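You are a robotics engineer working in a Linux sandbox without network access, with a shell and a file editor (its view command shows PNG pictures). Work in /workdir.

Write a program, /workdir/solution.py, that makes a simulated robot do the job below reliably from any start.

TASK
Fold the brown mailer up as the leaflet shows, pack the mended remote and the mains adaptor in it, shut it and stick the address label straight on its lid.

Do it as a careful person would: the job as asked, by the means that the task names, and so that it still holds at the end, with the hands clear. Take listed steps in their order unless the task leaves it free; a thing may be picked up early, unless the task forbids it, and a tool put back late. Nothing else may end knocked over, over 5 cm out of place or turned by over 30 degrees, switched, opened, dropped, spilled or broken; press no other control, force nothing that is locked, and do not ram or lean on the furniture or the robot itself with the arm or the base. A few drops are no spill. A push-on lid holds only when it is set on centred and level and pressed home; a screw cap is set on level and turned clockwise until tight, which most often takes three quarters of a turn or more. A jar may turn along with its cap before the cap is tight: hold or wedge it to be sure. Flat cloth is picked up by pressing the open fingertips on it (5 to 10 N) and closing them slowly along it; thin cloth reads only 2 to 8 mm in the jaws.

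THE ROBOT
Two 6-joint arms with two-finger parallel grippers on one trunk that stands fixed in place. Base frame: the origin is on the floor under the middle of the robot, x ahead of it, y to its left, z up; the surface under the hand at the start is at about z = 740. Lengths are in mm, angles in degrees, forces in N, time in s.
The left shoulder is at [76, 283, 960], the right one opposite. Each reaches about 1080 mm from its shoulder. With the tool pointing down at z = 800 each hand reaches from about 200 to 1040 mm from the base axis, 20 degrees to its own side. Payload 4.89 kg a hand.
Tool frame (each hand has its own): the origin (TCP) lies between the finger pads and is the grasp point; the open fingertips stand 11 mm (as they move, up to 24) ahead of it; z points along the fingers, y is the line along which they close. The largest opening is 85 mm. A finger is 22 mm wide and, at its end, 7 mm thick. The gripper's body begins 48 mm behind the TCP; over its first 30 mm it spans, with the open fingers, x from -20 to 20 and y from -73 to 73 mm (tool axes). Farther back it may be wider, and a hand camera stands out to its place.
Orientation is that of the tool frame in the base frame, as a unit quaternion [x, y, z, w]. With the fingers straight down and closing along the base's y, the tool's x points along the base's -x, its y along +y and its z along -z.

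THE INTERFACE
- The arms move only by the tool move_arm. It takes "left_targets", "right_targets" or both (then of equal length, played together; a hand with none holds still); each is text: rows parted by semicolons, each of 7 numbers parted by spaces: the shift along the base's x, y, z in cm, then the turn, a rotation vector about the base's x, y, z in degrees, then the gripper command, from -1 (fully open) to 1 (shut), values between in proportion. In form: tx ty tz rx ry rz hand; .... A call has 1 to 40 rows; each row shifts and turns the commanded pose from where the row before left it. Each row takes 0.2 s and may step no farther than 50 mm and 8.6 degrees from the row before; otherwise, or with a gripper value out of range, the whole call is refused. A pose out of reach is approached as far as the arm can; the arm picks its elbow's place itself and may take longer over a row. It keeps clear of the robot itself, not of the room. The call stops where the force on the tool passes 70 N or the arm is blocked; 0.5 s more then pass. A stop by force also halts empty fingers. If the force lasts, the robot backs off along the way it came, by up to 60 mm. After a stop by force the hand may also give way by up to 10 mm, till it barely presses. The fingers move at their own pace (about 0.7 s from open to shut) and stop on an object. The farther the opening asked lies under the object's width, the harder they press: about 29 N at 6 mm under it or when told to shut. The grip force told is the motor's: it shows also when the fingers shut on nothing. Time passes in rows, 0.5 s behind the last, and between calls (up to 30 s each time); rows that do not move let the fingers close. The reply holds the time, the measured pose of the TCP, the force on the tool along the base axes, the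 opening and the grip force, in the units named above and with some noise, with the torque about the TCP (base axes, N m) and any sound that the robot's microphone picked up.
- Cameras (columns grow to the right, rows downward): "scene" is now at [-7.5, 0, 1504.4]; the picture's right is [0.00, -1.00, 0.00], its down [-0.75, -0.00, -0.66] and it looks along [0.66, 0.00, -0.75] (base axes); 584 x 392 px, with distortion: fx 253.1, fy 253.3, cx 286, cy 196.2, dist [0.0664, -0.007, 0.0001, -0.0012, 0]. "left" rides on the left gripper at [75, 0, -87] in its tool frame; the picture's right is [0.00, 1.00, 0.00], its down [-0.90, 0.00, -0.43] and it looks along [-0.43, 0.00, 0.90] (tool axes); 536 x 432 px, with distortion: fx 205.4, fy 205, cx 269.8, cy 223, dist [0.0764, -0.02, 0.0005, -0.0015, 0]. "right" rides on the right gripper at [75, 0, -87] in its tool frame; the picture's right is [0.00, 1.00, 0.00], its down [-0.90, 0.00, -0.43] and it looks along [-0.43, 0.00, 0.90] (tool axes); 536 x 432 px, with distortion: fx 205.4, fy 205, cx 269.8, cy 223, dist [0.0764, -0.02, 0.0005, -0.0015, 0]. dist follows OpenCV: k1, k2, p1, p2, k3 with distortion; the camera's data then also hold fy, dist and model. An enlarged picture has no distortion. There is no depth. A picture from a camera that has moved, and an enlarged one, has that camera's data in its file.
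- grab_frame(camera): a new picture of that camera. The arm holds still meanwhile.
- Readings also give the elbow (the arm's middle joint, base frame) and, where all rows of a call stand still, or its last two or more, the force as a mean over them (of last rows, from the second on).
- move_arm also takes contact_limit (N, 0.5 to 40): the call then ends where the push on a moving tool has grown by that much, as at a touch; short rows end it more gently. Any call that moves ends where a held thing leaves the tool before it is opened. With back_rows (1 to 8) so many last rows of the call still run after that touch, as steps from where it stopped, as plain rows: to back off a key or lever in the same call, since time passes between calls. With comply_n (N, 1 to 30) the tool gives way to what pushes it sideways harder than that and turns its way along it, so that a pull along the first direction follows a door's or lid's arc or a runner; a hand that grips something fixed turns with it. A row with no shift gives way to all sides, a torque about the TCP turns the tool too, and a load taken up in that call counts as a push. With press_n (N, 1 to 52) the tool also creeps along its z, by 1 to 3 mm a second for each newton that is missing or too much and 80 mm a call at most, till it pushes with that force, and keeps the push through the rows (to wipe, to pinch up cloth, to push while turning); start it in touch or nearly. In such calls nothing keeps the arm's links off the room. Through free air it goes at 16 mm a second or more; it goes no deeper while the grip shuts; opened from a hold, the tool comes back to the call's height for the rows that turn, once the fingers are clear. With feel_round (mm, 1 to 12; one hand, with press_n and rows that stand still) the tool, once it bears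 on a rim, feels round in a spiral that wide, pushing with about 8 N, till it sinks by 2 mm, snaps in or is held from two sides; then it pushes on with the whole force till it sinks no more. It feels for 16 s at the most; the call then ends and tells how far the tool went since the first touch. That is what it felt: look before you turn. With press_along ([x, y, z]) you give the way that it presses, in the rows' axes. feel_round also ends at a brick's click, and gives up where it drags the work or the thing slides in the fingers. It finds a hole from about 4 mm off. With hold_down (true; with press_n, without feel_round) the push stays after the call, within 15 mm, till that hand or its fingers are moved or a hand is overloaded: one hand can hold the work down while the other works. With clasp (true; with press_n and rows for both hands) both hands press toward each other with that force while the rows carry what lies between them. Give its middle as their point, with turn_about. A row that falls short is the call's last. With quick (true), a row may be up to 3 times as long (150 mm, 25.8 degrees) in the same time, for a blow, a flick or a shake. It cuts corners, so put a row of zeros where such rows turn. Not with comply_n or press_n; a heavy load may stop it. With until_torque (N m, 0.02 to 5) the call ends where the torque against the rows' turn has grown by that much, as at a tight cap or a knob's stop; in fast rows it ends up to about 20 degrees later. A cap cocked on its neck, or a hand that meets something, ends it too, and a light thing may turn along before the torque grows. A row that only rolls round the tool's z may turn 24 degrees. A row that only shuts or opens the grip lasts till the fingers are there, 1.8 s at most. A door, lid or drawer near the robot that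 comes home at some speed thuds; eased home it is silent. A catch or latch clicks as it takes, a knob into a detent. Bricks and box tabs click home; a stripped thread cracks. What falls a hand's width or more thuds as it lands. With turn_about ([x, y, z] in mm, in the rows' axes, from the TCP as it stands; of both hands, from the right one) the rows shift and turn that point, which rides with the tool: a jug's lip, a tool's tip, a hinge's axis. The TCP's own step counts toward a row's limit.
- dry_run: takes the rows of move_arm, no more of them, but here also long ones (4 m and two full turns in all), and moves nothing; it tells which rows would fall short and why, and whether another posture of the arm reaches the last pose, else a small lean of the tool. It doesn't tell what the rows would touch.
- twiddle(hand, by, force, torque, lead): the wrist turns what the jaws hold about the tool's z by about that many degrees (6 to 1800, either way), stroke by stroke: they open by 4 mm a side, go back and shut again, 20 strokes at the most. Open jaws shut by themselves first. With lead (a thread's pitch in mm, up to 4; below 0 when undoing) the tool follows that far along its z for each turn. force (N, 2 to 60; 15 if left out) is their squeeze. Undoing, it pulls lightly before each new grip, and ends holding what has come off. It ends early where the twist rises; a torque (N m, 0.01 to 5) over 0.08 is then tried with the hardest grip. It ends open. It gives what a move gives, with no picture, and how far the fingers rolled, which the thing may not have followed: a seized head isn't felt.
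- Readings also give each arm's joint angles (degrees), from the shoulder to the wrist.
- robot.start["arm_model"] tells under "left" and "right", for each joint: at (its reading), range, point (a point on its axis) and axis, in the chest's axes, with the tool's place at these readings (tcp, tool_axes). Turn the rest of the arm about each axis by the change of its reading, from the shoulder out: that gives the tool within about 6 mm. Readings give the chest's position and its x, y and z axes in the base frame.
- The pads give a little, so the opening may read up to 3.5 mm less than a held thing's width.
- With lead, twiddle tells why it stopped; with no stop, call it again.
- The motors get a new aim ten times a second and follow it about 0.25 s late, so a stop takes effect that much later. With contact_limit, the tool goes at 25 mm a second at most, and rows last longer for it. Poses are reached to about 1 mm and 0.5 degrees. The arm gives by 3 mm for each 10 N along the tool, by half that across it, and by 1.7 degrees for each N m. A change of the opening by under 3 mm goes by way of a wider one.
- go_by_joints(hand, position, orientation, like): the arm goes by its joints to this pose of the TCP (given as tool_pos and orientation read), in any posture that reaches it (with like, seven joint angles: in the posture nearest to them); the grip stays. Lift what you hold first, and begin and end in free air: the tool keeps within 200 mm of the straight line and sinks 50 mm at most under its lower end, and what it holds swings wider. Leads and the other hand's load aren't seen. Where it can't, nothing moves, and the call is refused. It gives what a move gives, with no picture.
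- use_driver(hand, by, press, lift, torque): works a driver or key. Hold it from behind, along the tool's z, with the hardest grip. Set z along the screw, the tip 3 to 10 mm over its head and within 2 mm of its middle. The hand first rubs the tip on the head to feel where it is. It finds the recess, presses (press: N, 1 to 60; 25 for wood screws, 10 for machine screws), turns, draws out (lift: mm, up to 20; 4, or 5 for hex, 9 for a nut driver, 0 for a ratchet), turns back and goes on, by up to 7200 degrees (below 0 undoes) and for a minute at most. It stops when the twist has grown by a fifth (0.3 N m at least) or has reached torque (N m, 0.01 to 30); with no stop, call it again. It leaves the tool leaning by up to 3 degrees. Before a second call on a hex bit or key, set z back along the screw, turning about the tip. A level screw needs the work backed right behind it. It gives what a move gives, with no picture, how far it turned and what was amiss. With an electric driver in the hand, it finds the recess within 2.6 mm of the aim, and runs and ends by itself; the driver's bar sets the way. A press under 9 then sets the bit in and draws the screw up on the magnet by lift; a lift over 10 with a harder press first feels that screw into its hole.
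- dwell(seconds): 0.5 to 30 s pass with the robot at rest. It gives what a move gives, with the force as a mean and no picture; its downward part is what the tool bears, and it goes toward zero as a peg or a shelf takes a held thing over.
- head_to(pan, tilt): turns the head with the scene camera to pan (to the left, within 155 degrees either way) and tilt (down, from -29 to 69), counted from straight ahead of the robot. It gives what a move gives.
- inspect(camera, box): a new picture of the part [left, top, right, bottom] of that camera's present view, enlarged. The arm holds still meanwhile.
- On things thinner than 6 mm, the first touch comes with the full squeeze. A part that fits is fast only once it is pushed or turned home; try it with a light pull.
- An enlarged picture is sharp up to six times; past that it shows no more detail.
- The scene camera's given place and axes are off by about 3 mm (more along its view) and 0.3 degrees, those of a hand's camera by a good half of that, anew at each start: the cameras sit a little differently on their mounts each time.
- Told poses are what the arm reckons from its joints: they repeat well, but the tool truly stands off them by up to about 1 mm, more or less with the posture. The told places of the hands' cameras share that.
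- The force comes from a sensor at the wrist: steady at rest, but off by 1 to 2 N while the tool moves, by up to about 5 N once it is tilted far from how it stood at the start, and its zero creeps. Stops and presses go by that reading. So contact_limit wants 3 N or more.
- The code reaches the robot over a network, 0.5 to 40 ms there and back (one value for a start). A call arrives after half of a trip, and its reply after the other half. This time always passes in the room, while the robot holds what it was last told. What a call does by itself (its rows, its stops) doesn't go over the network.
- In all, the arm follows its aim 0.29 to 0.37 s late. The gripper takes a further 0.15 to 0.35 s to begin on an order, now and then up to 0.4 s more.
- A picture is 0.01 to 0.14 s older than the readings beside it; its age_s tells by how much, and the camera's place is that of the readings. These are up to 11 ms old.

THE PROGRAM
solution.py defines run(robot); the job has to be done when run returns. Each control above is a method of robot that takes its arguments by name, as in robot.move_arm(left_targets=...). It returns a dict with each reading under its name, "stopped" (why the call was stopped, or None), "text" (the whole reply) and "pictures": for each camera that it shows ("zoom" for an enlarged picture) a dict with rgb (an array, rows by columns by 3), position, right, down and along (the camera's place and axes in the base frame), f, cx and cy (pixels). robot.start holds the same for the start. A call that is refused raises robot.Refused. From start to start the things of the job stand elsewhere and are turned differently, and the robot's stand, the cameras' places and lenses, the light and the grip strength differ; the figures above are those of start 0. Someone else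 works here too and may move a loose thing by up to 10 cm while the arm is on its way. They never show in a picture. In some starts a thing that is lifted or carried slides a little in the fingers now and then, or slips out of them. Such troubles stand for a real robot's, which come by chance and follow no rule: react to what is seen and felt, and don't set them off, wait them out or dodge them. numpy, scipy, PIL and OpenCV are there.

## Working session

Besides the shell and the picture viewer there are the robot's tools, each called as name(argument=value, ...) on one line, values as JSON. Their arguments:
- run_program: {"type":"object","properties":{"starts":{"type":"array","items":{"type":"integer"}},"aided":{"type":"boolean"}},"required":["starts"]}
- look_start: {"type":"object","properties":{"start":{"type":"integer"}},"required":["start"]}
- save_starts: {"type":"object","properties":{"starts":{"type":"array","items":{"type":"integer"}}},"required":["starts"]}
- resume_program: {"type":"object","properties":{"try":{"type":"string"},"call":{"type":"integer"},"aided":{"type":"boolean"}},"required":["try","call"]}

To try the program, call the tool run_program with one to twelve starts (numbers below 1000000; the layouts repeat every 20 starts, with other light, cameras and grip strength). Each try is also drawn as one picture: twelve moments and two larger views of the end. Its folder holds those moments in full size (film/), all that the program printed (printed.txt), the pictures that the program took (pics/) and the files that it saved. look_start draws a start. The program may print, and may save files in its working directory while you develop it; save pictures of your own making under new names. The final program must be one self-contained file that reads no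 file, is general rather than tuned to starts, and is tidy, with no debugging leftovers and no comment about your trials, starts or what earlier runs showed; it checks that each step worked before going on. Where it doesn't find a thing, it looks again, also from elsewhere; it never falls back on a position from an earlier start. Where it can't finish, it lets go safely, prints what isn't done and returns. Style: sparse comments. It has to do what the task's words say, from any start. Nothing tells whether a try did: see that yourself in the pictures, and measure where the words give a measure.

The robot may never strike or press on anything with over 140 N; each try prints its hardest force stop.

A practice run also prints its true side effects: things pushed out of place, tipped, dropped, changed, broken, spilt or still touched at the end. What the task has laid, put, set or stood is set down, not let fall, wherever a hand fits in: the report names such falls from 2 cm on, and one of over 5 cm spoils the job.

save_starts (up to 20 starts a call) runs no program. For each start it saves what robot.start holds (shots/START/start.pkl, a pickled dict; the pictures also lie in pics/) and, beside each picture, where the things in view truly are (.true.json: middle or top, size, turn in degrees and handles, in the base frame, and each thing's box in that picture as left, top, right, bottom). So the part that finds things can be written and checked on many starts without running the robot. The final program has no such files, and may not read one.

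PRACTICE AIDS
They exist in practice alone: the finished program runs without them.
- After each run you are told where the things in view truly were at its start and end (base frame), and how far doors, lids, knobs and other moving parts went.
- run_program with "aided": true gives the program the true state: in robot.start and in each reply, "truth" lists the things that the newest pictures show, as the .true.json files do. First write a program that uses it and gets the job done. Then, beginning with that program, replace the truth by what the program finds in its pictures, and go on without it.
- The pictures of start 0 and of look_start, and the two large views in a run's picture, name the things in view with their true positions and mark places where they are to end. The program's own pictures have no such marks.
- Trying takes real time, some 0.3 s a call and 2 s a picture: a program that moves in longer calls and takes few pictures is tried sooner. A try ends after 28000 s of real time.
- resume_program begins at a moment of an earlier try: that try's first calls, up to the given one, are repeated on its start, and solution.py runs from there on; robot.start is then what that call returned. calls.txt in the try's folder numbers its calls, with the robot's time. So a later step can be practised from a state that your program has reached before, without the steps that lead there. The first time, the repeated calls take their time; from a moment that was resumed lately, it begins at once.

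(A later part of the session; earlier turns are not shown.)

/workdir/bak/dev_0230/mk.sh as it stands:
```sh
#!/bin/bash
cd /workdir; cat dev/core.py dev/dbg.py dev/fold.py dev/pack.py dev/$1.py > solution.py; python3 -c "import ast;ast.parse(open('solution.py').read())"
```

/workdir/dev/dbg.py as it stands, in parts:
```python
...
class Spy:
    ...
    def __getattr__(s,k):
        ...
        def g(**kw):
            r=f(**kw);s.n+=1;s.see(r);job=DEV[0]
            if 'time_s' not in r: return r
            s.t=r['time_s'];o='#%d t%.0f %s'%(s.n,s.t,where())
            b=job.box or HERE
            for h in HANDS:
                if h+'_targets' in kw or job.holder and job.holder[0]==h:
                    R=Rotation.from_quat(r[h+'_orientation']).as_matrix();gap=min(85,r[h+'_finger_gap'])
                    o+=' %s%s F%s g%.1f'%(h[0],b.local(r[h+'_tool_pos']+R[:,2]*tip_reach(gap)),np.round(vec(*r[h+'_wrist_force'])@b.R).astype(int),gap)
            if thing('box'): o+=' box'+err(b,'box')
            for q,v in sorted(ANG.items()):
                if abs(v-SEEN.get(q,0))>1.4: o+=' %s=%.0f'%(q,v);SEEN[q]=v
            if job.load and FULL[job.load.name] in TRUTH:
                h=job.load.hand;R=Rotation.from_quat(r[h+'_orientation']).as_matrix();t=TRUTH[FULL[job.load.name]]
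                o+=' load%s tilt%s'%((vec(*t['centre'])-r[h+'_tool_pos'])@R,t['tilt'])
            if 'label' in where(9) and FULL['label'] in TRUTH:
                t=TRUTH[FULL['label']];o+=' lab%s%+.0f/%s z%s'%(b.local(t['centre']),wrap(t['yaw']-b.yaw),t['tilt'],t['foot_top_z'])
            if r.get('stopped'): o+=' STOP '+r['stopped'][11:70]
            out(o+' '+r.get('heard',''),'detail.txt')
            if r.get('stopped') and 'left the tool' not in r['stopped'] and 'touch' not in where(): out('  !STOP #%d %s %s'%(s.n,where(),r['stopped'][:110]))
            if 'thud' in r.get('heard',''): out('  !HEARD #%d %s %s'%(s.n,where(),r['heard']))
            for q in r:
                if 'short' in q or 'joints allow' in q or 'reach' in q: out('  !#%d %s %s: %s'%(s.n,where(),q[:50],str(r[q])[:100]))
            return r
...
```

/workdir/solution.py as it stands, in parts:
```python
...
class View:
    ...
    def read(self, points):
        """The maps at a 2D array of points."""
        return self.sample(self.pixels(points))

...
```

run_program(starts=[0,7,3], aided=true)

```text
start 0: the program ran to its end; ended at 1023 s after 544 calls; force stops 0; side effects: none; picture: runs/049_start0/film.png
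truly, at the start (base frame, mm): brown mailer middle [606.0, 53.0, 741.0], turned -104.0 degrees; mended remote middle [622.0, 327.0, 748.0], turned -84.0 degrees; brown mailer inside top [610.0, 52.0, 743.0], turned -104.0 degrees; mains adaptor middle [760.0, 282.0, 751.0], turned -24.0 degrees; address label middle [665.0, -315.0, 815.0], turned -101.0 degrees; brown mailer right inner wall middle [556.0, -146.0, 741.0], turned to 0.0 degrees (shut 90.0, open 0.0); brown mailer right wall top middle [565.0, -111.0, 741.0], turned to 0.0 degrees (shut 90.0, open 0.0); brown mailer right outer wall middle [573.0, -77.0, 741.0], turned to -0.0 degrees (shut 90.0, open 0.0); brown mailer right back ear middle [663.0, -89.0, 741.0], turned to 0.0 degrees (shut 90.0, open 0.0); label feeder middle [701.0, -322.0, 777.0], turned -101.0 degrees; brown mailer right front ear middle [488.0, -45.0, 741.0], turned to -0.0 degrees (shut 90.0, open 0.0); brown mailer right lid wing middle [755.0, -101.0, 741.0], turned to 0.0 degrees (shut 90.0, open 0.0); brown mailer left front ear middle [548.0, 195.0, 741.0], turned to -0.0 degrees (shut 90.0, open 0.0); brown mailer left inner wall middle [655.0, 252.0, 741.0], turned to 0.0 degrees (shut 90.0, open 0.0); brown mailer back wall middle [695.0, 31.0, 741.0], turned to -0.0 degrees (shut 90.0, open 0.0); brown mailer left wall top middle [647.0, 217.0, 741.0], turned to 0.0 degrees (shut 90.0, open 0.0)
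truly, at the end (base frame, mm): brown mailer middle [595.0, 75.0, 741.0], turned -93.0 degrees; address label middle [665.0, -315.0, 815.0], turned -101.0 degrees; brown mailer left wall top middle [601.0, 173.0, 806.0], turned to 93.7 degrees (shut 90.0, open 0.0); brown mailer right wall top middle [590.0, -22.0, 807.0], turned to 89.6 degrees (shut 90.0, open 0.0); brown mailer left lid wing middle [601.0, 163.0, 780.0], turned to 93.7 degrees (shut 90.0, open 0.0); brown mailer right lid wing middle [591.0, -14.0, 780.0], turned to 89.6 degrees (shut 90.0, open 0.0); brown mailer lid middle [595.0, 75.0, 804.0], turned to 91.1 degrees (shut 90.0, open 0.0); brown mailer left outer wall middle [601.0, 176.0, 774.0], turned to 89.6 degrees (shut 90.0, open 0.0); brown mailer right outer wall middle [589.0, -26.0, 774.0], turned to 89.6 degrees (shut 90.0, open 0.0); brown mailer left inner wall middle [601.0, 169.0, 774.0], turned to 85.7 degrees (shut 90.0, open 0.0); brown mailer right inner wall middle [590.0, -18.0, 775.0], turned to 89.8 degrees (shut 90.0, open 0.0); brown mailer left front ear middle [565.0, 175.0, 775.0], turned to 89.5 degrees (shut 90.0, open 0.0); brown mailer right front ear middle [554.0, -20.0, 775.0], turned to 89.5 degrees (shut 90.0, open 0.0); brown mailer back wall middle [653.0, 72.0, 774.0], turned to 91.2 degrees (shut 90.0, open 0.0); brown mailer tuck flap middle [539.0, 79.0, 773.0], turned to 88.4 degrees (shut 90.0, open 0.0); brown mailer front wall middle [533.0, 79.0, 774.0], turned to 85.1 degrees (shut 90.0, open 0.0)
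truly, parts that move: brown mailer right inner wall turns from 90 (shut) to 0 (open) degrees: 0 at the start, 0 to 110.2 on the way, 89.8 at the end; brown mailer right wall top turns from 90 (shut) to 0 (open) degrees: 0 at the start, 0 to 91.1 on the way, 89.6 at the end; brown mailer right outer wall turns from 90 (shut) to 0 (open) degrees: -0 at the start, -0 to 90.6 on the way, 89.6 at the end; brown mailer right back ear turns from 90 (shut) to 0 (open) degrees: 0 at the start, -45.3 to 149.8 on the way, 89.5 at the end; brown mailer right front ear turns from 90 (shut) to 0 (open) degrees: -0 at the start, -22 to 150.7 on the way, 89.5 at the end; brown mailer right lid wing turns from 90 (shut) to 0 (open) degrees: 0 at the start, 0 to 160.8 on the way, 89.6 at the end; brown mailer left front ear turns from 90 (shut) to 0 (open) degrees: -0 at the start, -22 to 149.9 on the way, 89.5 at the end; brown mailer left inner wall turns from 90 (shut) to 0 (open) degrees: 0 at the start, -0.1 to 96.5 on the way, 85.7 at the end

start 7: the program ran to its end; ended at 591 s after 327 calls; force stops 0; side effects: none; picture: runs/049_start7/film.png
truly, at the start (base frame, mm): brown mailer middle [525.0, 72.0, 741.0], turned -73.0 degrees; mended remote middle [320.0, 217.0, 748.0], turned -74.0 degrees; brown mailer inside top [529.0, 73.0, 743.0], turned -73.0 degrees; mains adaptor middle [587.0, 349.0, 751.0], turned -79.0 degrees; address label middle [752.0, -268.0, 815.0], turned -44.0 degrees; brown mailer right inner wall middle [584.0, -124.0, 741.0], turned to 0.0 degrees (shut 90.0, open 0.0); brown mailer right wall top middle [574.0, -91.0, 741.0], turned to 0.0 degrees (shut 90.0, open 0.0); brown mailer right outer wall middle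 [563.0, -56.0, 741.0], turned to -0.0 degrees (shut 90.0, open 0.0); brown mailer right front ear middle [474.0, -73.0, 741.0], turned to -0.0 degrees (shut 90.0, open 0.0); brown mailer right back ear middle [647.0, -21.0, 741.0], turned to 0.0 degrees (shut 90.0, open 0.0); brown mailer left lid wing middle [667.0, 233.0, 741.0], turned to 0.0 degrees (shut 90.0, open 0.0); brown mailer left back ear middle [576.0, 216.0, 741.0], turned to 0.0 degrees (shut 90.0, open 0.0); brown mailer front wall middle [438.0, 45.0, 741.0], turned to 0.0 degrees (shut 90.0, open 0.0); brown mailer back wall middle [613.0, 98.0, 741.0], turned to -0.0 degrees (shut 90.0, open 0.0); brown mailer right lid wing middle [732.0, 15.0, 741.0], turned to 0.0 degrees (shut 90.0, open 0.0); label feeder middle [778.0, -241.0, 777.0], turned -44.0 degrees
truly, at the end (base frame, mm): brown mailer middle [522.0, 61.0, 742.0], turned -67.0 degrees; mended remote middle [594.0, 462.0, 748.0], turned 91.0 degrees; brown mailer inside top [526.0, 63.0, 743.0], turned -67.0 degrees; mains adaptor middle [587.0, 349.0, 751.0], turned -79.0 degrees; address label middle [752.0, -268.0, 815.0], turned -44.0 degrees; brown mailer tuck flap middle [681.0, 129.0, 898.0], turned to 40.2 degrees (shut 90.0, open 0.0); brown mailer right lid wing middle [673.0, 28.0, 834.0], turned to 89.6 degrees (shut 90.0, open 0.0); brown mailer left lid wing middle [604.0, 191.0, 834.0], turned to 94.4 degrees (shut 90.0, open 0.0); brown mailer lid middle [657.0, 119.0, 821.0], turned to 30.6 degrees (shut 90.0, open 0.0); brown mailer left front ear middle [413.0, 149.0, 772.0], turned to -7.4 degrees (shut 90.0, open 0.0); brown mailer right back ear middle [650.0, -19.0, 756.0], turned to 0.2 degrees (shut 90.0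, open 0.0); brown mailer right front ear middle [528.0, -43.0, 775.0], turned to 88.4 degrees (shut 90.0, open 0.0); brown mailer front wall middle [465.0, 37.0, 774.0], turned to 84.2 degrees (shut 90.0, open 0.0); brown mailer left back ear middle [553.0, 209.0, 756.0], turned to 0.1 degrees (shut 90.0, open 0.0); brown mailer left outer wall middle [470.0, 184.0, 742.0], turned to 0.0 degrees (shut 90.0, open 0.0); brown mailer left wall top middle [456.0, 217.0, 742.0], turned to 0.4 degrees (shut 90.0, open 0.0)
truly, parts that move: brown mailer right inner wall turns from 90 (shut) to 0 (open) degrees: 0 at the start, -0.1 to 0 on the way, -0.1 at the end; brown mailer right wall top turns from 90 (shut) to 0 (open) degrees: 0 at the start, 0 to 0.5 on the way, 0.2 at the end; brown mailer right outer wall turns from 90 (shut) to 0 (open) degrees: -0 at the start, -0 to 0.7 on the way, -0 at the end; brown mailer right front ear turns from 90 (shut) to 0 (open) degrees: -0 at the start, -20.5 to 150.4 on the way, 88.4 at the end; brown mailer right back ear turns from 90 (shut) to 0 (open) degrees: 0 at the start, 0 to 0.2 on the way, 0.2 at the end; brown mailer left lid wing turns from 90 (shut) to 0 (open) degrees: 0 at the start, 0 to 160.8 on the way, 94.4 at the end; brown mailer left back ear turns from 90 (shut) to 0 (open) degrees: 0 at the start, 0 to 0.2 on the way, 0.1 at the end; brown mailer front wall turns from 90 (shut) to 0 (open) degrees: 0 at the start, 0 to 143.8 on the way, 84.2 at the end

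start 3: the program ran to its end; ended at 769 s after 438 calls; force stops 0; side effects: none; picture: runs/049_start3/film.png
truly, at the start (base frame, mm): brown mailer middle [406.0, -357.0, 741.0], turned -128.0 degrees; mended remote middle [282.0, -109.0, 748.0], turned 95.0 degrees; brown mailer inside top [409.0, -359.0, 743.0], turned -128.0 degrees; mains adaptor middle [654.0, -195.0, 751.0], turned 176.0 degrees; address label middle [394.0, -762.0, 815.0], turned -55.0 degrees; brown mailer right back ear middle [402.0, -510.0, 741.0], turned to 0.0 degrees (shut 90.0, open 0.0); brown mailer right outer wall middle [325.0, -463.0, 741.0], turned to -0.0 degrees (shut 90.0, open 0.0); brown mailer right lid wing middle [481.0, -558.0, 741.0], turned to 0.0 degrees (shut 90.0, open 0.0); brown mailer right wall top middle [303.0, -491.0, 741.0], turned to 0.0 degrees (shut 90.0, open 0.0); brown mailer back wall middle [479.0, -413.0, 741.0], turned to -0.0 degrees (shut 90.0, open 0.0); brown mailer right inner wall middle [281.0, -519.0, 741.0], turned to 0.0 degrees (shut 90.0, open 0.0); brown mailer lid middle [550.0, -467.0, 741.0], turned to -0.0 degrees (shut 90.0, open 0.0); brown mailer right front ear middle [259.0, -400.0, 741.0], turned to -0.0 degrees (shut 90.0, open 0.0); label feeder middle [425.0, -741.0, 777.0], turned -55.0 degrees; brown mailer front wall middle [334.0, -301.0, 741.0], turned to 0.0 degrees (shut 90.0, open 0.0); brown mailer tuck flap middle [618.0, -520.0, 741.0], turned to -0.0 degrees (shut 90.0, open 0.0)
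truly, at the end (base frame, mm): brown mailer middle [456.0, -199.0, 741.0], turned -91.0 degrees; mended remote middle [288.0, -652.0, 748.0], turned -75.0 degrees; brown mailer inside top [460.0, -199.0, 743.0], turned -91.0 degrees; address label middle [394.0, -762.0, 815.0], turned -55.0 degrees; brown mailer tuck flap middle [622.0, -201.0, 904.0], turned to 34.2 degrees (shut 90.0, open 0.0); brown mailer right lid wing middle [576.0, -290.0, 837.0], turned to 89.5 degrees (shut 90.0, open 0.0); brown mailer left lid wing middle [578.0, -112.0, 837.0], turned to 93.9 degrees (shut 90.0, open 0.0); brown mailer lid middle [598.0, -200.0, 825.0], turned to 30.7 degrees (shut 90.0, open 0.0); brown mailer right front ear middle [418.0, -296.0, 775.0], turned to 88.5 degrees (shut 90.0, open 0.0); brown mailer right back ear middle [540.0, -323.0, 757.0], turned to 0.2 degrees (shut 90.0, open 0.0); brown mailer left front ear middle [392.0, -74.0, 772.0], turned to -7.6 degrees (shut 90.0, open 0.0); brown mailer left back ear middle [543.0, -76.0, 757.0], turned to 0.1 degrees (shut 90.0, open 0.0); brown mailer right outer wall middle [454.0, -332.0, 742.0], turned to 0.0 degrees (shut 90.0, open 0.0); brown mailer left outer wall middle [457.0, -65.0, 742.0], turned to 0.0 degrees (shut 90.0, open 0.0); brown mailer left wall top middle [458.0, -29.0, 742.0], turned to 0.2 degrees (shut 90.0, open 0.0); brown mailer right wall top middle [453.0, -368.0, 742.0], turned to -0.2 degrees (shut 90.0, open 0.0)
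truly, parts that move: brown mailer right back ear turns from 90 (shut) to 0 (open) degrees: 0 at the start, 0 to 0.2 on the way, 0.2 at the end; brown mailer right outer wall turns from 90 (shut) to 0 (open) degrees: -0 at the start, -0.1 to 0.1 on the way, 0 at the end; brown mailer right lid wing turns from 90 (shut) to 0 (open) degrees: 0 at the start, 0 to 159.2 on the way, 89.5 at the end; brown mailer right wall top turns from 90 (shut) to 0 (open) degrees: 0 at the start, -0.4 to 0 on the way, -0.2 at the end; brown mailer back wall turns from 90 (shut) to 0 (open) degrees: -0 at the start, -0.2 to 64.4 on the way, 30.7 at the end; brown mailer right inner wall turns from 90 (shut) to 0 (open) degrees: 0 at the start, 0 to 0.5 on the way, 0.1 at the end; brown mailer lid turns from 90 (shut) to 0 (open) degrees: -0 at the start, -21.3 to 67.2 on the way, 30.7 at the end; brown mailer right front ear turns from 90 (shut) to 0 (open) degrees: -0 at the start, -20 to 150.4 on the way, 88.5 at the end
```

```bash
cd /workdir; for d in runs/049*; do echo $d; cut -c1-200 $d/log.txt; done
```

```text
runs/049_start0
 !#1 survey/survey/rise left joints allow a turn about the tool's z of: [160.0, -180.0]
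 !#1 survey/survey/rise right joints allow a turn about the tool's z of: [160.0, -180.0]
 !#2 survey/survey/travel left joints allow a turn about the tool's z of: [180.0, -160.0]
 !#2 survey/survey/travel right joints allow a turn about the tool's z of: [160.0, -180.0]
 !#6 survey/survey/travel left joints allow a turn about the tool's z of: [90.0, -250.0]
 !#6 survey/survey/travel right joints allow a turn about the tool's z of: [250.0, -100.0]
survey/survey #9 t9 [0.3 -1.]+1.0>[-0.1 0.7]-0.3 0.99/1020
survey r[0.2 1.5]+0.1 a[1.3 1.]-0.7 l[0.9 -1.7]-0.5 mounts [1.4 1. -1.6 -0. 0.1 -0.2] [0.8 0.6 4. -0. 0.2 -0.2]
 !#10 park/pick/travel left joints allow a turn about the tool's z of: [170.0, -170.0]
 !#10 park/pick/travel right joints allow a turn about the tool's z of: [190.0, -150.0]
 !#13 park/pick/settle left joints allow a turn about the tool's z of: [170.0, -170.0]
 !#14 park/pick/settle left joints allow a turn about the tool's z of: [170.0, -170.0]
 !#17 park/pick/settle left joints allow a turn about the tool's z of: [170.0, -170.0]
 !#18 park/pick/settle left joints allow a turn about the tool's z of: [170.0, -170.0]
 !#19 park/pick/grip left joints allow a turn about the tool's z of: [170.0, -170.0]
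 !#20 park/park/pick left joints allow a turn about the tool's z of: [170.0, -170.0]
 !#21 park/travel/rise left joints allow a turn about the tool's z of: [170.0, -170.0]
 !#22 park/park/travel left joints allow a turn about the tool's z of: [180.0, -160.0]
 !#22 park/park/travel right joints allow a turn about the tool's z of: [190.0, -150.0]
 !#23 park/set_down/settle left joints allow a turn about the tool's z of: [180.0, -160.0]
 !#24 park/set_down/settle left joints allow a turn about the tool's z of: [180.0, -160.0]
 !#25 park/set_down/touch left joints allow a turn about the tool's z of: [180.0, -160.0]
 !#26 set_down/let_go/grip left joints allow a turn about the tool's z of: [180.0, -160.0]
 !#27 park/set_down/let_go left joints allow a turn about the tool's z of: [180.0, -160.0]
parked #27 remote [0.8 0.7]+0.0
 !#28 park/pick/travel left joints allow a turn about the tool's z of: [240.0, -100.0]
 !#28 park/pick/travel right joints allow a turn about the tool's z of: [190.0, -150.0]
 !#31 park/pick/settle left joints allow a turn about the tool's z of: [240.0, -100.0]
 !#32 park/pick/settle left joints allow a turn about the tool's z of: [240.0, -110.0]
 !#35 park/pick/settle left joints allow a turn about the tool's z of: [240.0, -110.0]
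 !#36 park/pick/settle left joints allow a turn about the tool's z of: [240.0, -110.0]
 !#37 park/pick/grip left joints allow a turn about the tool's z of: [240.0, -110.0]
 !#38 park/park/pick left joints allow a turn about the tool's z of: [240.0, -110.0]
 !#39 park/travel/rise left joints allow a turn about the tool's z of: [240.0, -110.0]
 !#40 park/park/travel left joints allow a turn about the tool's z of: [170.0, -180.0]
 !#40 park/park/travel right joints allow a turn about the tool's z of: [190.0, -150.0]
 !#41 park/set_down/settle left joints allow a turn about the tool's z of: [170.0, -180.0]
 !#42 park/set_down/settle left joints allow a turn about the tool's z of: [170.0, -180.0]
 !#43 park/set_down/touch left joints allow a turn about the tool's z of: [170.0, -180.0]
 !#44 set_down/let_go/grip left joints allow a turn about the tool's z of: [170.0, -180.0]
 !#45 park/set_down/let_go left joints allow a turn about the tool's z of: [170.0, -180.0]
parked #45 adaptor [0.5 0.1]+0.0
 !#46 drag/drag/travel left joints allow a turn about the tool's z of: [170.0, -170.0]
 !#46 drag/drag/travel right joints allow a turn about the tool's z of: [140.0, -200.0]
 !#50 drag/drag/settle left joints allow a turn about the tool's z of: [170.0, -170.0]
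 !#51 drag/drag/settle right joints allow a turn about the tool's z of: [140.0, -200.0]
 !#52 make_room/drag/drag left joints allow a turn about the tool's z of: [170.0, -170.0]
 !#52 make_room/drag/drag right joints allow a turn about the tool's z of: [140.0, -200.0]
 !#53 make_room/drag/drag left joints allow a turn about the tool's z of: [170.0, -170.0]
 !#53 make_room/drag/drag right joints allow a turn about the tool's z of: [140.0, -200.0]
 !#54 make_room/drag/drag left joints allow a turn about the tool's z of: [170.0, -170.0]
 !#54 make_room/drag/drag right joints allow a turn about the tool's z of: [140.0, -200.0]
 !#55 make_room/drag/drag left joints allow a turn about the tool's z of: [170.0, -170.0]
 !#55 make_room/drag/drag right joints allow a turn about the tool's z of: [140.0, -200.0]
 !#56 make_room/drag/drag left joints allow a turn about the tool's z of: [180.0, -170.0]
 !#56 make_room/drag/drag right joints allow a turn about the tool's z of: [150.0, -200.0]
 !#57 make_room/drag/drag left joints allow a turn about the tool's z of: [180.0, -160.0]
 !#57 make_room/drag/drag right joints allow a turn about the tool's z of: [150.0, -190.0]
 !#58 make_room/drag/drag left joints allow a turn about the tool's z of: [180.0, -160.0]
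 !#58 make_room/drag/drag right joints allow a turn about the tool's z of: [150.0, -190.0]
 !#59 make_room/drag/drag left joints allow a turn about the tool's z of: [180.0, -160.0]
 !#59 make_room/drag/drag right joints allow a turn about the tool's z of: [150.0, -190.0]
 !#60 overview/travel/rise left joints allow a turn about the tool's z of: [180.0, -160.0]
 !#60 overview/travel/rise right joints allow a turn about the tool's z of: [150.0, -190.0]
 !#61 drag/overview/travel left joints allow a turn about the tool's z of: [180.0, -160.0]
 !#61 drag/overview/travel right joints allow a turn about the tool's z of: [150.0, -190.0]
drag #64 by [-21.7 -21.6]+13 left [5.8 5.4]-3.5
 !#65 drag/drag/travel left joints allow a turn about the tool's z of: [180.0, -170.0]
 !#65 drag/drag/travel right joints allow a turn about the tool's z of: [150.0, -200.0]
 !#69 drag/drag/settle left joints allow a turn about the tool's z of: [180.0, -170.0]
 !#70 drag/drag/settle right joints allow a turn about the tool's z of: [150.0, -200.0]
 !#71 make_room/drag/drag left joints allow a turn about the tool's z of: [180.0, -170.0]
 !#71 make_room/drag/drag right joints allow a turn about the tool's z of: [150.0, -200.0]
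 !#72 make_room/drag/drag left joints allow a turn about the tool's z of: [180.0, -170.0]
 !#72 make_room/drag/drag right joints allow a turn about the tool's z of: [150.0, -200.0]
 !#73 make_room/drag/drag left joints allow a turn about the tool's z of: [180.0, -170.0]
 !#73 make_room/drag/drag right joints allow a turn about the tool's z of: [150.0, -200.0]
 !#74 make_room/drag/drag left joints allow a turn about the tool's z of: [180.0, -170.0]
 !#74 make_room/drag/drag right joints allow a turn about the tool's z of: [150.0, -200.0]
 !#75 make_room/drag/drag left joints allow a turn about the tool's z of: [180.0, -160.0]
 !#75 make_room/drag/drag right joints allow a turn about the tool's z of: [150.0, -190.0]
 !#76 make_room/drag/drag left joints allow a turn about the tool's z of: [180.0, -160.0]
 !#76 make_room/drag/drag right joints allow a turn about the tool's z of: [150.0, -190.0]
 !#77 overview/travel/rise left joints allow a turn about the tool's z of: [180.0, -160.0]
 !#77 overview/travel/rise right joints allow a turn about the tool's z of: [150.0, -190.0]
 !#78 drag/overview/travel left joints allow a turn about the tool's z of: [180.0, -160.0]
 !#78 drag/overview/travel right joints allow a turn about the tool's z of: [150.0, -190.0]
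drag #81 by [-5.4 -5.7]+3 left [2.1 2.4]-1.1
 !#82 crease_wing/travel left joints allow a turn about the tool's z of: [90.0, -250.0]
 !#82 crease_wing/travel right joints allow a turn about the tool's z of: [240.0, -100.0]
 !#86 crease_wing/settle right joints allow a turn about the tool's z of: [240.0, -100.0]
 !#87 crease_wing/hold/settle left joints allow a turn about the tool's z of: [90.0, -250.0]
 !#88 crease_wing/hold left joints allow a turn about the tool's z of: [90.0, -250.0]
 !#89 crease_wing/hold/bear left joints allow a turn about the tool's z of: [90.0, -250.0]
 !#90 crease_wing/hold/bear left joints allow a turn about the tool's z of: [90.0, -250.0]
 !#91 crease_wing/hold/push left joints allow a turn about the tool's z of: [90.0, -250.0]
 !#94 crease_wing/lift_edge/settle right joints allow a turn about the tool's z of: [240.0, -100.0]
 !#95 crease_wing/lift_edge/touch right joints allow a turn about the tool's z of: [240.0, -100.0]
 !#96 crease_wing/lift_edge right joints allow a turn about the tool's z of: [240.0, -100.0]
 !#97 crease_wing/lift_edge right joints allow a turn about the tool's z of: [240.0, -100.0]
 !#98 crease_wing/lift_edge right joints allow a turn about the tool's z of: [240.0, -100.0]
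 !#99 crease_wing/lift_edge right joints allow a turn about the tool's z of: [240.0, -100.0]
 !#100 crease_wing/lift_edge right joints allow a turn about the tool's z of: [240.0, -100.0]
 !#101 crease_wing/fold_over right joints allow a turn about the tool's z of: [250.0, -100.0]
 !#102 crease_wing/fold_over right joints allow a turn about the tool's z of: [240.0, -100.0]
 !#104 crease_wing/fold_over right joints allow a turn about the tool's z of: [240.0, -100.0]
 !#105 travel/rise/let_up left joints allow a turn about the tool's z of: [90.0, -250.0]
 !#106 overview/travel/rise left joints allow a turn about the tool's z of: [90.0, -250.0]
 !#106 overview/travel/rise right joints allow a turn about the tool's z of: [240.0, -100.0]
 !#107 crease_wing/overview/travel left joints allow a turn about the tool's z of: [180.0, -160.0]
 !#107 crease_wing/overview/travel right joints allow a turn about the tool's z of: [150.0, -190.0]
== crease the right wing #110 t178 RLidw=95
 !#111 crease_wing/travel left joints allow a turn about the tool's z of: [80.0, -260.0]
 !#111 crease_wing/travel right joints allow a turn about the tool's z of: [240.0, -100.0]
 !#115 crease_wing/settle left joints allow a turn about the tool's z of: [80.0, -260.0]
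 !#116 crease_wing/settle left joints allow a turn about the tool's z of: [80.0, -260.0]
 !#117 crease_wing/hold/settle right joints allow a turn about the tool's z of: [240.0, -100.0]
 !#118 crease_wing/hold/settle right joints allow a turn about the tool's z of: [240.0, -100.0]
 !#119 crease_wing/hold right joints allow a turn about the tool's z of: [240.0, -100.0]
 !#120 crease_wing/hold/bear right joints allow a turn about the tool's z of: [240.0, -100.0]
 !#121 crease_wing/hold/bear right joints allow a turn about the tool's z of: [240.0, -100.0]
 !#122 crease_wing/hold/push right joints allow a turn about the tool's z of: [240.0, -100.0]
 !#125 crease_wing/lift_edge/settle left joints allow a turn about the tool's z of: [80.0, -260.0]
 !#126 crease_wing/lift_edge/settle left joints allow a turn about the tool's z of: [80.0, -260.0]
 !#127 crease_wing/lift_edge/touch left joints allow a turn about the tool's z of: [80.0, -260.0]
 !#128 crease_wing/lift_edge left joints allow a turn about the tool's z of: [80.0, -260.0]
 !#129 crease_wing/lift_edge left joints allow a turn about the tool's z of: [80.0, -260.0]
 !#130 crease_wing/lift_edge left joints allow a turn about the tool's z of: [80.0, -260.0]
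 !#131 crease_wing/lift_edge left joints allow a turn about the tool's z of: [90.0, -260.0]
 !#132 crease_wing/lift_edge left joints allow a turn about the tool's z of: [80.0, -260.0]
 !#133 crease_wing/fold_over left joints allow a turn about the tool's z of: [80.0, -260.0]
 !#134 crease_wing/fold_over left joints allow a turn about the tool's z of: [90.0, -250.0]
 !#136 crease_wing/fold_over left joints allow a turn about the tool's z of: [80.0, -260.0]
 !#137 travel/rise/let_up right joints allow a turn about the tool's z of: [240.0, -100.0]
 !#138 overview/travel/rise left joints allow a turn about the tool's z of: [80.0, -260.0]
 !#138 overview/travel/rise right joints allow a turn about the tool's z of: [240.0, -100.0]
 !#139 crease_wing/overview/travel left joints allow a turn about the tool's z of: [180.0, -160.0]
 !#139 crease_wing/overview/travel right joints allow a turn about the tool's z of: [150.0, -190.0]
== crease the left wing #142 t239 LLidw=94
 !#143 crease_flap/travel left joints allow a turn about the tool's z of: [180.0, -160.0]
 !#143 crease_flap/travel right joints allow a turn about the tool's z of: [150.0, -200.0]
 !#147 crease_flap/settle left joints allow a turn about the tool's z of: [180.0, -160.0]
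 !#148 crease_flap/hold/settle right joints allow a turn about the tool's z of: [150.0, -200.0]
 !#149 crease_flap/hold/settle right joints allow a turn about the tool's z of: [150.0, -200.0]
 !#150 crease_flap/hold right joints allow a turn about the tool's z of: [150.0, -200.0]
 !#151 crease_flap/hold/bear right joints allow a turn about the tool's z of: [150.0, -200.0]
 !#152 crease_flap/hold/bear right joints allow a turn about the tool's z of: [150.0, -200.0]
 !#153 crease_flap/hold/push right joints allow a turn about the tool's z of: [150.0, -200.0]
 !#156 crease_flap/lift_edge/settle left joints allow a turn about the tool's z of: [180.0, -160.0]
 !#157 crease_flap/lift_edge/touch left joints allow a turn about the tool's z of: [180.0, -160.0]
 !#158 crease_flap/lift_edge left joints allow a turn about the tool's z of: [180.0, -160.0]
 !#159 crease_flap/lift_edge left joints allow a turn about the tool's z of: [180.0, -160.0]
 !#160 crease_flap/lift_edge left joints allow a turn about the tool's z of: [180.0, -160.0]
 !#161 crease_flap/lift_edge left joints allow a turn about the tool's z of: [180.0, -160.0]
 !#162 crease_flap/lift_edge left joints allow a turn about the tool's z of: [180.0, -160.0]
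 !#163 crease_flap/lift_edge left joints allow a turn about the tool's z of: [180.0, -160.0]
 !#164 crease_flap/lift_edge left joints allow a turn about the tool's z of: [180.0, -160.0]
 !#165 crease_flap/fold_over left joints allow a turn about the tool's z of: [180.0, -160.0]
 !#166 crease_flap/fold_over left joints allow a turn about the tool's z of: [180.0, -160.0]
 !#168 crease_flap/fold_over left joints allow a turn about the tool's z of: [180.0, -160.0]
 !#169 travel/rise/let_up right joints allow a turn about the tool's z of: [150.0, -200.0]
 !#170 overview/travel/rise left joints allow a turn about the tool's z of: [180.0, -160.0]
 !#170 overview/travel/rise right joints allow a turn about the tool's z of: [150.0, -200.0]
 !#171 crease_flap/overview/travel left joints allow a turn about the tool's z of: [180.0, -160.0]
 !#171 crease_flap/overview/travel right joints allow a turn about the tool's z of: [150.0, -190.0]
== crease the tuck flap #174 t292 T=53
 !#175 raise_back/travel left joints allow a turn about the tool's z of: [190.0, -160.0]
 !#175 raise_back/travel right joints allow a turn about the tool's z of: [150.0, -190.0]
 !#179 raise_back/settle right joints allow a turn about the tool's z of: [150.0, -190.0]
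< truncated lines 171-1068 >
... turn about the tool's z of: [170.0, -170.0]
 !#135 crease_flap/hold/bear right joints allow a turn about the tool's z of: [170.0, -170.0]
 !#136 crease_flap/hold/bear right joints allow a turn about the tool's z of: [170.0, -170.0]
 !#137 crease_flap/hold/push right joints allow a turn about the tool's z of: [170.0, -170.0]
 !#140 crease_flap/lift_edge/settle left joints allow a turn about the tool's z of: [200.0, -140.0]
 !#141 crease_flap/lift_edge/touch left joints allow a turn about the tool's z of: [200.0, -140.0]
 !#142 crease_flap/lift_edge left joints allow a turn about the tool's z of: [200.0, -140.0]
 !#143 crease_flap/lift_edge left joints allow a turn about the tool's z of: [200.0, -140.0]
 !#144 crease_flap/lift_edge left joints allow a turn about the tool's z of: [200.0, -140.0]
 !#145 crease_flap/lift_edge left joints allow a turn about the tool's z of: [200.0, -140.0]
 !#146 crease_flap/lift_edge left joints allow a turn about the tool's z of: [200.0, -140.0]
 !#147 crease_flap/lift_edge left joints allow a turn about the tool's z of: [200.0, -140.0]
 !#148 crease_flap/fold_over left joints allow a turn about the tool's z of: [200.0, -140.0]
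 !#149 crease_flap/fold_over left joints allow a turn about the tool's z of: [200.0, -140.0]
 !#151 crease_flap/fold_over left joints allow a turn about the tool's z of: [200.0, -140.0]
 !#152 travel/rise/let_up right joints allow a turn about the tool's z of: [170.0, -170.0]
 !#153 overview/travel/rise left joints allow a turn about the tool's z of: [200.0, -140.0]
 !#153 overview/travel/rise right joints allow a turn about the tool's z of: [170.0, -170.0]
 !#154 crease_flap/overview/travel left joints allow a turn about the tool's z of: [230.0, -110.0]
 !#154 crease_flap/overview/travel right joints allow a turn about the tool's z of: [190.0, -150.0]
== crease the tuck flap #157 t278 T=52
 !#158 raise_back/travel left joints allow a turn about the tool's z of: [220.0, -120.0]
 !#158 raise_back/travel right joints allow a turn about the tool's z of: [170.0, -170.0]
 !#162 raise_back/settle right joints allow a turn about the tool's z of: [170.0, -170.0]
 !#163 raise_back/settle right joints allow a turn about the tool's z of: [170.0, -170.0]
 !#164 raise_back/hold/settle left joints allow a turn about the tool's z of: [220.0, -120.0]
 !#165 raise_back/hold left joints allow a turn about the tool's z of: [220.0, -120.0]
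 !#166 raise_back/hold/bear left joints allow a turn about the tool's z of: [220.0, -120.0]
 !#167 raise_back/hold/bear left joints allow a turn about the tool's z of: [220.0, -120.0]
 !#168 raise_back/hold/push left joints allow a turn about the tool's z of: [220.0, -120.0]
 !#171 raise_back/settle right joints allow a turn about the tool's z of: [170.0, -170.0]
 !#172 raise_back/settle right joints allow a turn about the tool's z of: [170.0, -170.0]
 !#173 raise_back/pinch/grip right joints allow a turn about the tool's z of: [170.0, -170.0]
 !#174 raise_back right joints allow a turn about the tool's z of: [170.0, -170.0]
 !#175 raise_back right joints allow a turn about the tool's z of: [170.0, -170.0]
 !#176 raise_back right joints allow a turn about the tool's z of: [170.0, -170.0]
 !#177 raise_back right joints allow a turn about the tool's z of: [170.0, -170.0]
 !#178 raise_back right joints allow a turn about the tool's z of: [170.0, -170.0]
 !#179 raise_back right joints allow a turn about the tool's z of: [170.0, -170.0]
 !#180 raise_back right joints allow a turn about the tool's z of: [170.0, -170.0]
 !#181 raise_back right joints allow a turn about the tool's z of: [170.0, -170.0]
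 !#182 raise_back right joints allow a turn about the tool's z of: [170.0, -170.0]
 !#183 raise_back right joints allow a turn about the tool's z of: [170.0, -170.0]
 !#185 raise_back right joints allow a turn about the tool's z of: [170.0, -170.0]
 !#186 raise_back/let_go/grip right joints allow a turn about the tool's z of: [170.0, -170.0]
 !#187 raise_back/let_go right joints allow a turn about the tool's z of: [170.0, -170.0]
 !#188 travel/rise/let_up left joints allow a turn about the tool's z of: [220.0, -120.0]
 !#189 overview/travel/rise left joints allow a turn about the tool's z of: [220.0, -120.0]
 !#189 overview/travel/rise right joints allow a turn about the tool's z of: [170.0, -170.0]
 !#190 raise_back/overview/travel left joints allow a turn about the tool's z of: [230.0, -110.0]
 !#190 raise_back/overview/travel right joints allow a turn about the tool's z of: [190.0, -150.0]
== raise the back wall #193 t345 bW=28 RLidw=90 Lid=30 T=40
 !#194 raise_front/travel left joints allow a turn about the tool's z of: [230.0, -110.0]
 !#194 raise_front/travel right joints allow a turn about the tool's z of: [260.0, -80.0]
 !#198 raise_front/settle left joints allow a turn about the tool's z of: [230.0, -110.0]
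 !#199 raise_front/settle left joints allow a turn about the tool's z of: [230.0, -110.0]
 !#200 raise_front/hold/settle right joints allow a turn about the tool's z of: [260.0, -80.0]
 !#201 raise_front/hold right joints allow a turn about the tool's z of: [260.0, -80.0]
 !#202 raise_front/hold/bear right joints allow a turn about the tool's z of: [260.0, -80.0]
 !#203 raise_front/hold/bear right joints allow a turn about the tool's z of: [260.0, -80.0]
 !#204 raise_front/hold/push right joints allow a turn about the tool's z of: [260.0, -80.0]
 !#207 raise_front/lift_edge/settle left joints allow a turn about the tool's z of: [230.0, -110.0]
 !#208 raise_front/lift_edge/touch left joints allow a turn about the tool's z of: [230.0, -110.0]
 !#209 raise_front/lift_edge left joints allow a turn about the tool's z of: [230.0, -110.0]
 !#210 raise_front/lift_edge left joints allow a turn about the tool's z of: [230.0, -110.0]
 !#211 raise_front/lift_edge left joints allow a turn about the tool's z of: [230.0, -110.0]
 !#212 raise_front/lift_edge left joints allow a turn about the tool's z of: [230.0, -110.0]
 !#213 raise_front/lift_edge left joints allow a turn about the tool's z of: [230.0, -110.0]
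 !#214 raise_front/lift_edge left joints allow a turn about the tool's z of: [230.0, -110.0]
 !#215 raise_front/fold_over left joints allow a turn about the tool's z of: [230.0, -110.0]
 !#216 raise_front/fold_over left joints allow a turn about the tool's z of: [220.0, -120.0]
 !#218 raise_front/fold_over left joints allow a turn about the tool's z of: [220.0, -120.0]
 !#219 travel/rise/let_up right joints allow a turn about the tool's z of: [260.0, -80.0]
 !#220 overview/travel/rise left joints allow a turn about the tool's z of: [220.0, -120.0]
 !#220 overview/travel/rise right joints allow a turn about the tool's z of: [260.0, -80.0]
 !#221 raise_front/overview/travel left joints allow a turn about the tool's z of: [230.0, -110.0]
 !#221 raise_front/overview/travel right joints allow a turn about the tool's z of: [190.0, -150.0]
== raise the front wall #224 t407 RfE=-8 fW=84 LfE=-8
 !#225 fold_side/travel left joints allow a turn about the tool's z of: [120.0, -220.0]
 !#225 fold_side/travel right joints allow a turn about the tool's z of: [270.0, -80.0]
 !#229 fold_side/settle right joints allow a turn about the tool's z of: [270.0, -80.0]
 !#230 fold_side/settle right joints allow a turn about the tool's z of: [270.0, -80.0]
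 !#231 fold_side/hold/settle left joints allow a turn about the tool's z of: [120.0, -220.0]
 !#232 fold_side/hold/settle left joints allow a turn about the tool's z of: [120.0, -220.0]
 !#233 fold_side/hold left joints allow a turn about the tool's z of: [120.0, -220.0]
 !#234 fold_side/hold/bear left joints allow a turn about the tool's z of: [120.0, -220.0]
 !#235 fold_side/hold/bear left joints allow a turn about the tool's z of: [120.0, -220.0]
 !#236 fold_side/hold/push left joints allow a turn about the tool's z of: [120.0, -220.0]
 !#239 fold_side/fold_ear/travel right joints allow a turn about the tool's z of: [70.0, -270.0]
 !#240 fold_side/fold_ear/settle right joints allow a turn about the tool's z of: [70.0, -270.0]
 !#241 fold_side/fold_ear/settle right joints allow a turn about the tool's z of: [80.0, -270.0]
 !#242 fold_ear/pinch/grip right joints allow a turn about the tool's z of: [80.0, -270.0]
 !#243 fold_side/fold_ear right joints allow a turn about the tool's z of: [220.0, -120.0]
 !#245 fold_side/fold_ear right joints allow a turn about the tool's z of: [170.0, -180.0]
 !#246 fold_side/fold_ear/grip right joints allow a turn about the tool's z of: [170.0, -180.0]
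 !#247 fold_side/fold_ear right joints allow a turn about the tool's z of: [170.0, -180.0]
 !#248 fold_ear/travel/rise right joints allow a turn about the tool's z of: [170.0, -180.0]
 !#249 fold_side/fold_ear/travel right joints allow a turn about the tool's z of: [270.0, -70.0]
 !#250 fold_side/fold_ear/settle right joints allow a turn about the tool's z of: [270.0, -70.0]
 !#251 fold_side/fold_ear/settle right joints allow a turn about the tool's z of: [270.0, -70.0]
 !#252 fold_ear/pinch/grip right joints allow a turn about the tool's z of: [270.0, -70.0]
PRINT #252 Trying again to lock the right side: the fingers missed the ear.
 !#253 withdraw/rise/let_up left joints allow a turn about the tool's z of: [120.0, -220.0]
 !#254 withdraw/rise left joints allow a turn about the tool's z of: [120.0, -220.0]
 !#254 withdraw/rise right joints allow a turn about the tool's z of: [270.0, -70.0]
 !#255 overview/travel left joints allow a turn about the tool's z of: [230.0, -110.0]
 !#255 overview/travel right joints allow a turn about the tool's z of: [190.0, -150.0]
 !#259 fold_side/travel left joints allow a turn about the tool's z of: [120.0, -220.0]
 !#259 fold_side/travel right joints allow a turn about the tool's z of: [270.0, -80.0]
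 !#263 fold_side/settle right joints allow a turn about the tool's z of: [270.0, -80.0]
 !#264 fold_side/hold/settle left joints allow a turn about the tool's z of: [120.0, -220.0]
 !#265 fold_side/hold/settle left joints allow a turn about the tool's z of: [120.0, -220.0]
 !#266 fold_side/hold left joints allow a turn about the tool's z of: [120.0, -220.0]
 !#267 fold_side/hold/bear left joints allow a turn about the tool's z of: [120.0, -220.0]
 !#268 fold_side/hold/bear left joints allow a turn about the tool's z of: [120.0, -220.0]
 !#269 fold_side/hold/push left joints allow a turn about the tool's z of: [120.0, -220.0]
 !#272 fold_side/fold_ear/travel right joints allow a turn about the tool's z of: [270.0, -70.0]
 !#273 fold_side/fold_ear/settle right joints allow a turn about the tool's z of: [270.0, -70.0]
 !#274 fold_side/fold_ear/settle right joints allow a turn about the tool's z of: [270.0, -70.0]
 !#275 fold_ear/pinch/grip right joints allow a turn about the tool's z of: [270.0, -70.0]
PRINT #275 Trying again to lock the right side: the fingers missed the ear.
 !#276 withdraw/rise/let_up left joints allow a turn about the tool's z of: [120.0, -220.0]
 !#277 withdraw/rise left joints allow a turn about the tool's z of: [120.0, -220.0]
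 !#277 withdraw/rise right joints allow a turn about the tool's z of: [270.0, -70.0]
 !#278 overview/travel left joints allow a turn about the tool's z of: [230.0, -110.0]
 !#278 overview/travel right joints allow a turn about the tool's z of: [190.0, -150.0]
 !#282 fold_side/travel left joints allow a turn about the tool's z of: [120.0, -220.0]
 !#282 fold_side/travel right joints allow a turn about the tool's z of: [270.0, -80.0]
 !#286 fold_side/settle right joints allow a turn about the tool's z of: [270.0, -80.0]
 !#287 fold_side/settle right joints allow a turn about the tool's z of: [270.0, -80.0]
 !#288 fold_side/hold/settle left joints allow a turn about the tool's z of: [120.0, -220.0]
 !#289 fold_side/hold/settle left joints allow a turn about the tool's z of: [120.0, -220.0]
 !#290 fold_side/hold left joints allow a turn about the tool's z of: [120.0, -220.0]
 !#291 fold_side/hold/bear left joints allow a turn about the tool's z of: [120.0, -220.0]
 !#292 fold_side/hold/bear left joints allow a turn about the tool's z of: [120.0, -220.0]
 !#293 fold_side/hold/push left joints allow a turn about the tool's z of: [120.0, -220.0]
 !#296 fold_side/fold_ear/travel right joints allow a turn about the tool's z of: [270.0, -70.0]
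 !#297 fold_side/fold_ear/settle right joints allow a turn about the tool's z of: [270.0, -70.0]
 !#298 fold_ear/pinch/grip right joints allow a turn about the tool's z of: [270.0, -70.0]
PRINT #298 Trying again to lock the right side: the fingers missed the ear.
 !#299 withdraw/rise/let_up left joints allow a turn about the tool's z of: [120.0, -220.0]
 !#300 withdraw/rise left joints allow a turn about the tool's z of: [120.0, -220.0]
 !#300 withdraw/rise right joints allow a turn about the tool's z of: [270.0, -70.0]
 !#301 overview/travel left joints allow a turn about the tool's z of: [230.0, -110.0]
 !#301 overview/travel right joints allow a turn about the tool's z of: [190.0, -150.0]
 !#305 fold_side/travel left joints allow a turn about the tool's z of: [120.0, -220.0]
 !#305 fold_side/travel right joints allow a turn about the tool's z of: [270.0, -80.0]
 !#309 fold_side/settle right joints allow a turn about the tool's z of: [270.0, -80.0]
 !#310 fold_side/settle right joints allow a turn about the tool's z of: [270.0, -80.0]
 !#311 fold_side/hold/settle left joints allow a turn about the tool's z of: [120.0, -220.0]
 !#312 fold_side/hold/settle left joints allow a turn about the tool's z of: [120.0, -220.0]
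 !#313 fold_side/hold left joints allow a turn about the tool's z of: [120.0, -220.0]
 !#314 fold_side/hold/bear left joints allow a turn about the tool's z of: [120.0, -220.0]
 !#315 fold_side/hold/bear left joints allow a turn about the tool's z of: [120.0, -220.0]
 !#316 fold_side/hold/push left joints allow a turn about the tool's z of: [120.0, -220.0]
 !#319 fold_side/fold_ear/travel right joints allow a turn about the tool's z of: [270.0, -70.0]
 !#320 fold_side/fold_ear/settle right joints allow a turn about the tool's z of: [270.0, -70.0]
 !#321 fold_ear/pinch/grip right joints allow a turn about the tool's z of: [270.0, -70.0]
PRINT #321 Trying again to lock the right side: the fingers missed the ear.
 !#322 withdraw/rise/let_up left joints allow a turn about the tool's z of: [120.0, -220.0]
 !#323 withdraw/rise left joints allow a turn about the tool's z of: [120.0, -220.0]
 !#323 withdraw/rise right joints allow a turn about the tool's z of: [270.0, -70.0]
 !#324 overview/travel left joints allow a turn about the tool's z of: [230.0, -110.0]
 !#324 overview/travel right joints allow a turn about the tool's z of: [190.0, -150.0]
PRINT #327 Stopped: it did not work in four tries. Not done: lock the right side, lock the left side, pack the remote, pack the adaptor, shut the lid, stick the label on, press the label down.
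```

```bash
cd /workdir; python3 - <<'E'
s=open('dev/dbg.py').read()
s=s.replace("if 'short' in q or 'joints allow' in q or 'reach' in q:","if 'short' in q or 'reach' in q:")
open('dev/dbg.py','w').write(s)
E
for d in runs/049*; do sed -i '/joints allow/d' $d/log.txt $d/detail.txt; stat -c '%y %n' $d/pics/000_scene.png $d/log.txt $d/film.png $d/solution.py| cut -c12-19,36-; done; cut -c1-170 runs/049_start0/log.txt | tail -n +9;  head -14 runs/049_start7/log.txt | cut -c1-170; head -12 runs/049_start3/log.txt | cut -c1-170
```

```text
00:00:00 runs/049_start0/pics/000_scene.png
03:49:28 runs/049_start0/log.txt
00:00:00 runs/049_start0/film.png
03:19:51 runs/049_start0/solution.py
00:00:00 runs/049_start3/pics/000_scene.png
03:49:28 runs/049_start3/log.txt
00:00:00 runs/049_start3/film.png
03:19:51 runs/049_start3/solution.py
00:00:00 runs/049_start7/pics/000_scene.png
03:49:28 runs/049_start7/log.txt
00:00:00 runs/049_start7/film.png
03:19:51 runs/049_start7/solution.py
== crease the tuck flap #174 t292 T=53
== raise the back wall #209 t357 RbE=-23 RLidw=90 bW=80 LbE=-23 Lid=-64
raise_front/fix #223 t381 [1.7 0.7]-0.8>[2.5 1.6]-0.8 0.98/110
== raise the front wall #242 t420 RfE=-9 LfE=-9 fW=84
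== lock the right side #308 t572 RiW=88 RWt=91 RoW=90 RbE=90 RfE=90 bW=85
== lock the left side #371 t721 LfE=90 LiW=86 LWt=94 LoW=90 LbE=90
== pack the remote #397 t768 
 r[0.3 24.1 11.]-90/0 a[-269.6 142.5 11.]+3/0 l[386. 99.2 75.]-7/0
pack/fix #413 t792 [-0.2 1.5]-0.6>[0.1 0.7]-0.6 0.74/290 SUBST
== pack the adaptor #423 t812 
 r[0.3 25.1 11.]-90/0 a[0.3 -19. 14.]-90/0 l[386. 99.2 75.]-7/0
== shut the lid #469 t897 Lid=91 T=88
 r[-0.3 25. 11.]-91/0 a[-0. -19. 14.]-91/0 l[385.8 90.3 75.]-8/0
 !STOP #481 stick_label/peel_label stopped in row 3 (right hand): the force on the tool changed by as much as was asked; the commanded pose now l
PRINT #482 Trying again to stick the label on: the label would not come off.
 JUMP #484 withdraw/let_go/see address label [665.0, -317.0, 829.0]->[665.0, -315.0, 815.0] yaw -101.0->-101.0
 !STOP #499 stick_label/peel_label stopped in row 4 (right hand): the force on the tool changed by as much as was asked; the commanded pose now l
PRINT #500 Trying again to stick the label on: the label would not come off.
 JUMP #502 withdraw/let_go/see address label [665.0, -316.0, 829.0]->[665.0, -315.0, 815.0] yaw -101.0->-101.0
 !STOP #519 stick_label/peel_label stopped in row 3 (right hand): the force on the tool changed by as much as was asked; the commanded pose now l
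PRINT #520 Trying again to stick the label on: the label would not come off.
 JUMP #522 withdraw/let_go/see address label [665.0, -316.0, 829.0]->[665.0, -315.0, 815.0] yaw -101.0->-101.0
 !STOP #537 stick_label/peel_label stopped in row 3 (right hand): the force on the tool changed by as much as was asked; the commanded pose now l
PRINT #538 Trying again to stick the label on: the label would not come off.
 JUMP #540 withdraw/let_go/see address label [665.0, -316.0, 829.0]->[665.0, -315.0, 815.0] yaw -101.0->-101.0
PRINT #544 Stopped: it did not work in four tries. Not done: stick the label on, press the label down.
survey/survey #9 t10 [-5.4 -3.2]-1.0>[-0.6 0.]+0.2 0.98/1015
survey r[1.5 0.8]+0.2 a[0.4 -0.2]-0.0 l[1.2 -1.3]+0.3 mounts [0.6 0.9 0.6 0.1 -0. 0.1] [0.6 1.3 -0.6 -0. 0.3 -0.]
parked #27 remote [0.4 0.2]+0.5
drag #46 by [11.4 -8.9]+9 left [-1.6 4.6]-2.6
drag #63 by [1.8 -4.6]+3 left [-0.6 2.3]-1.2
== crease the right wing #96 t160 RLidw=95
== crease the left wing #126 t222 LLidw=95
== crease the tuck flap #157 t278 T=52
== raise the back wall #193 t345 bW=28 RLidw=90 Lid=30 T=40
== raise the front wall #224 t407 RfE=-8 fW=84 LfE=-8
PRINT #252 Trying again to lock the right side: the fingers missed the ear.
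PRINT #275 Trying again to lock the right side: the fingers missed the ear.
PRINT #298 Trying again to lock the right side: the fingers missed the ear.
PRINT #321 Trying again to lock the right side: the fingers missed the ear.
survey/survey #9 t10 [-0.8 -0.6]-0.5>[0.5 0.2]-0.8 0.98/971
survey r[-1.1 1.3]-0.1 a[1.3 -1.5]+0.8 l[-0.9 -2.5]+0.1 mounts [-1. 1. 0.6 0.2 -0.1 -0.1] [-0. 0.3 2. -0. 0.1 -0.1]
parked #27 remote [0.3 1.]+0.0
parked #45 adaptor [-1. 1.]+0.0
drag/overview #72 t132 [-3. 21.]-12.0>[2.3 17.]-12.1 0.23/504
drag #72 by [22.4 -69.8]+37 left [-3.1 21.2]-11.7
drag #93 by [7.3 -20.2]+12 left [-3.3 6.5]-4.5
drag #112 by [3.8 -6.2]+4 left [0.2 1.9]-1.3
== crease the right wing #144 t242 RLidw=94
== crease the left wing #176 t307 LLidw=94
== crease the tuck flap #208 t362 T=52
drag/overview #231 t399 [32. -19.]+0.0>[22.1 -1.4]-0.1 0.53/421
```

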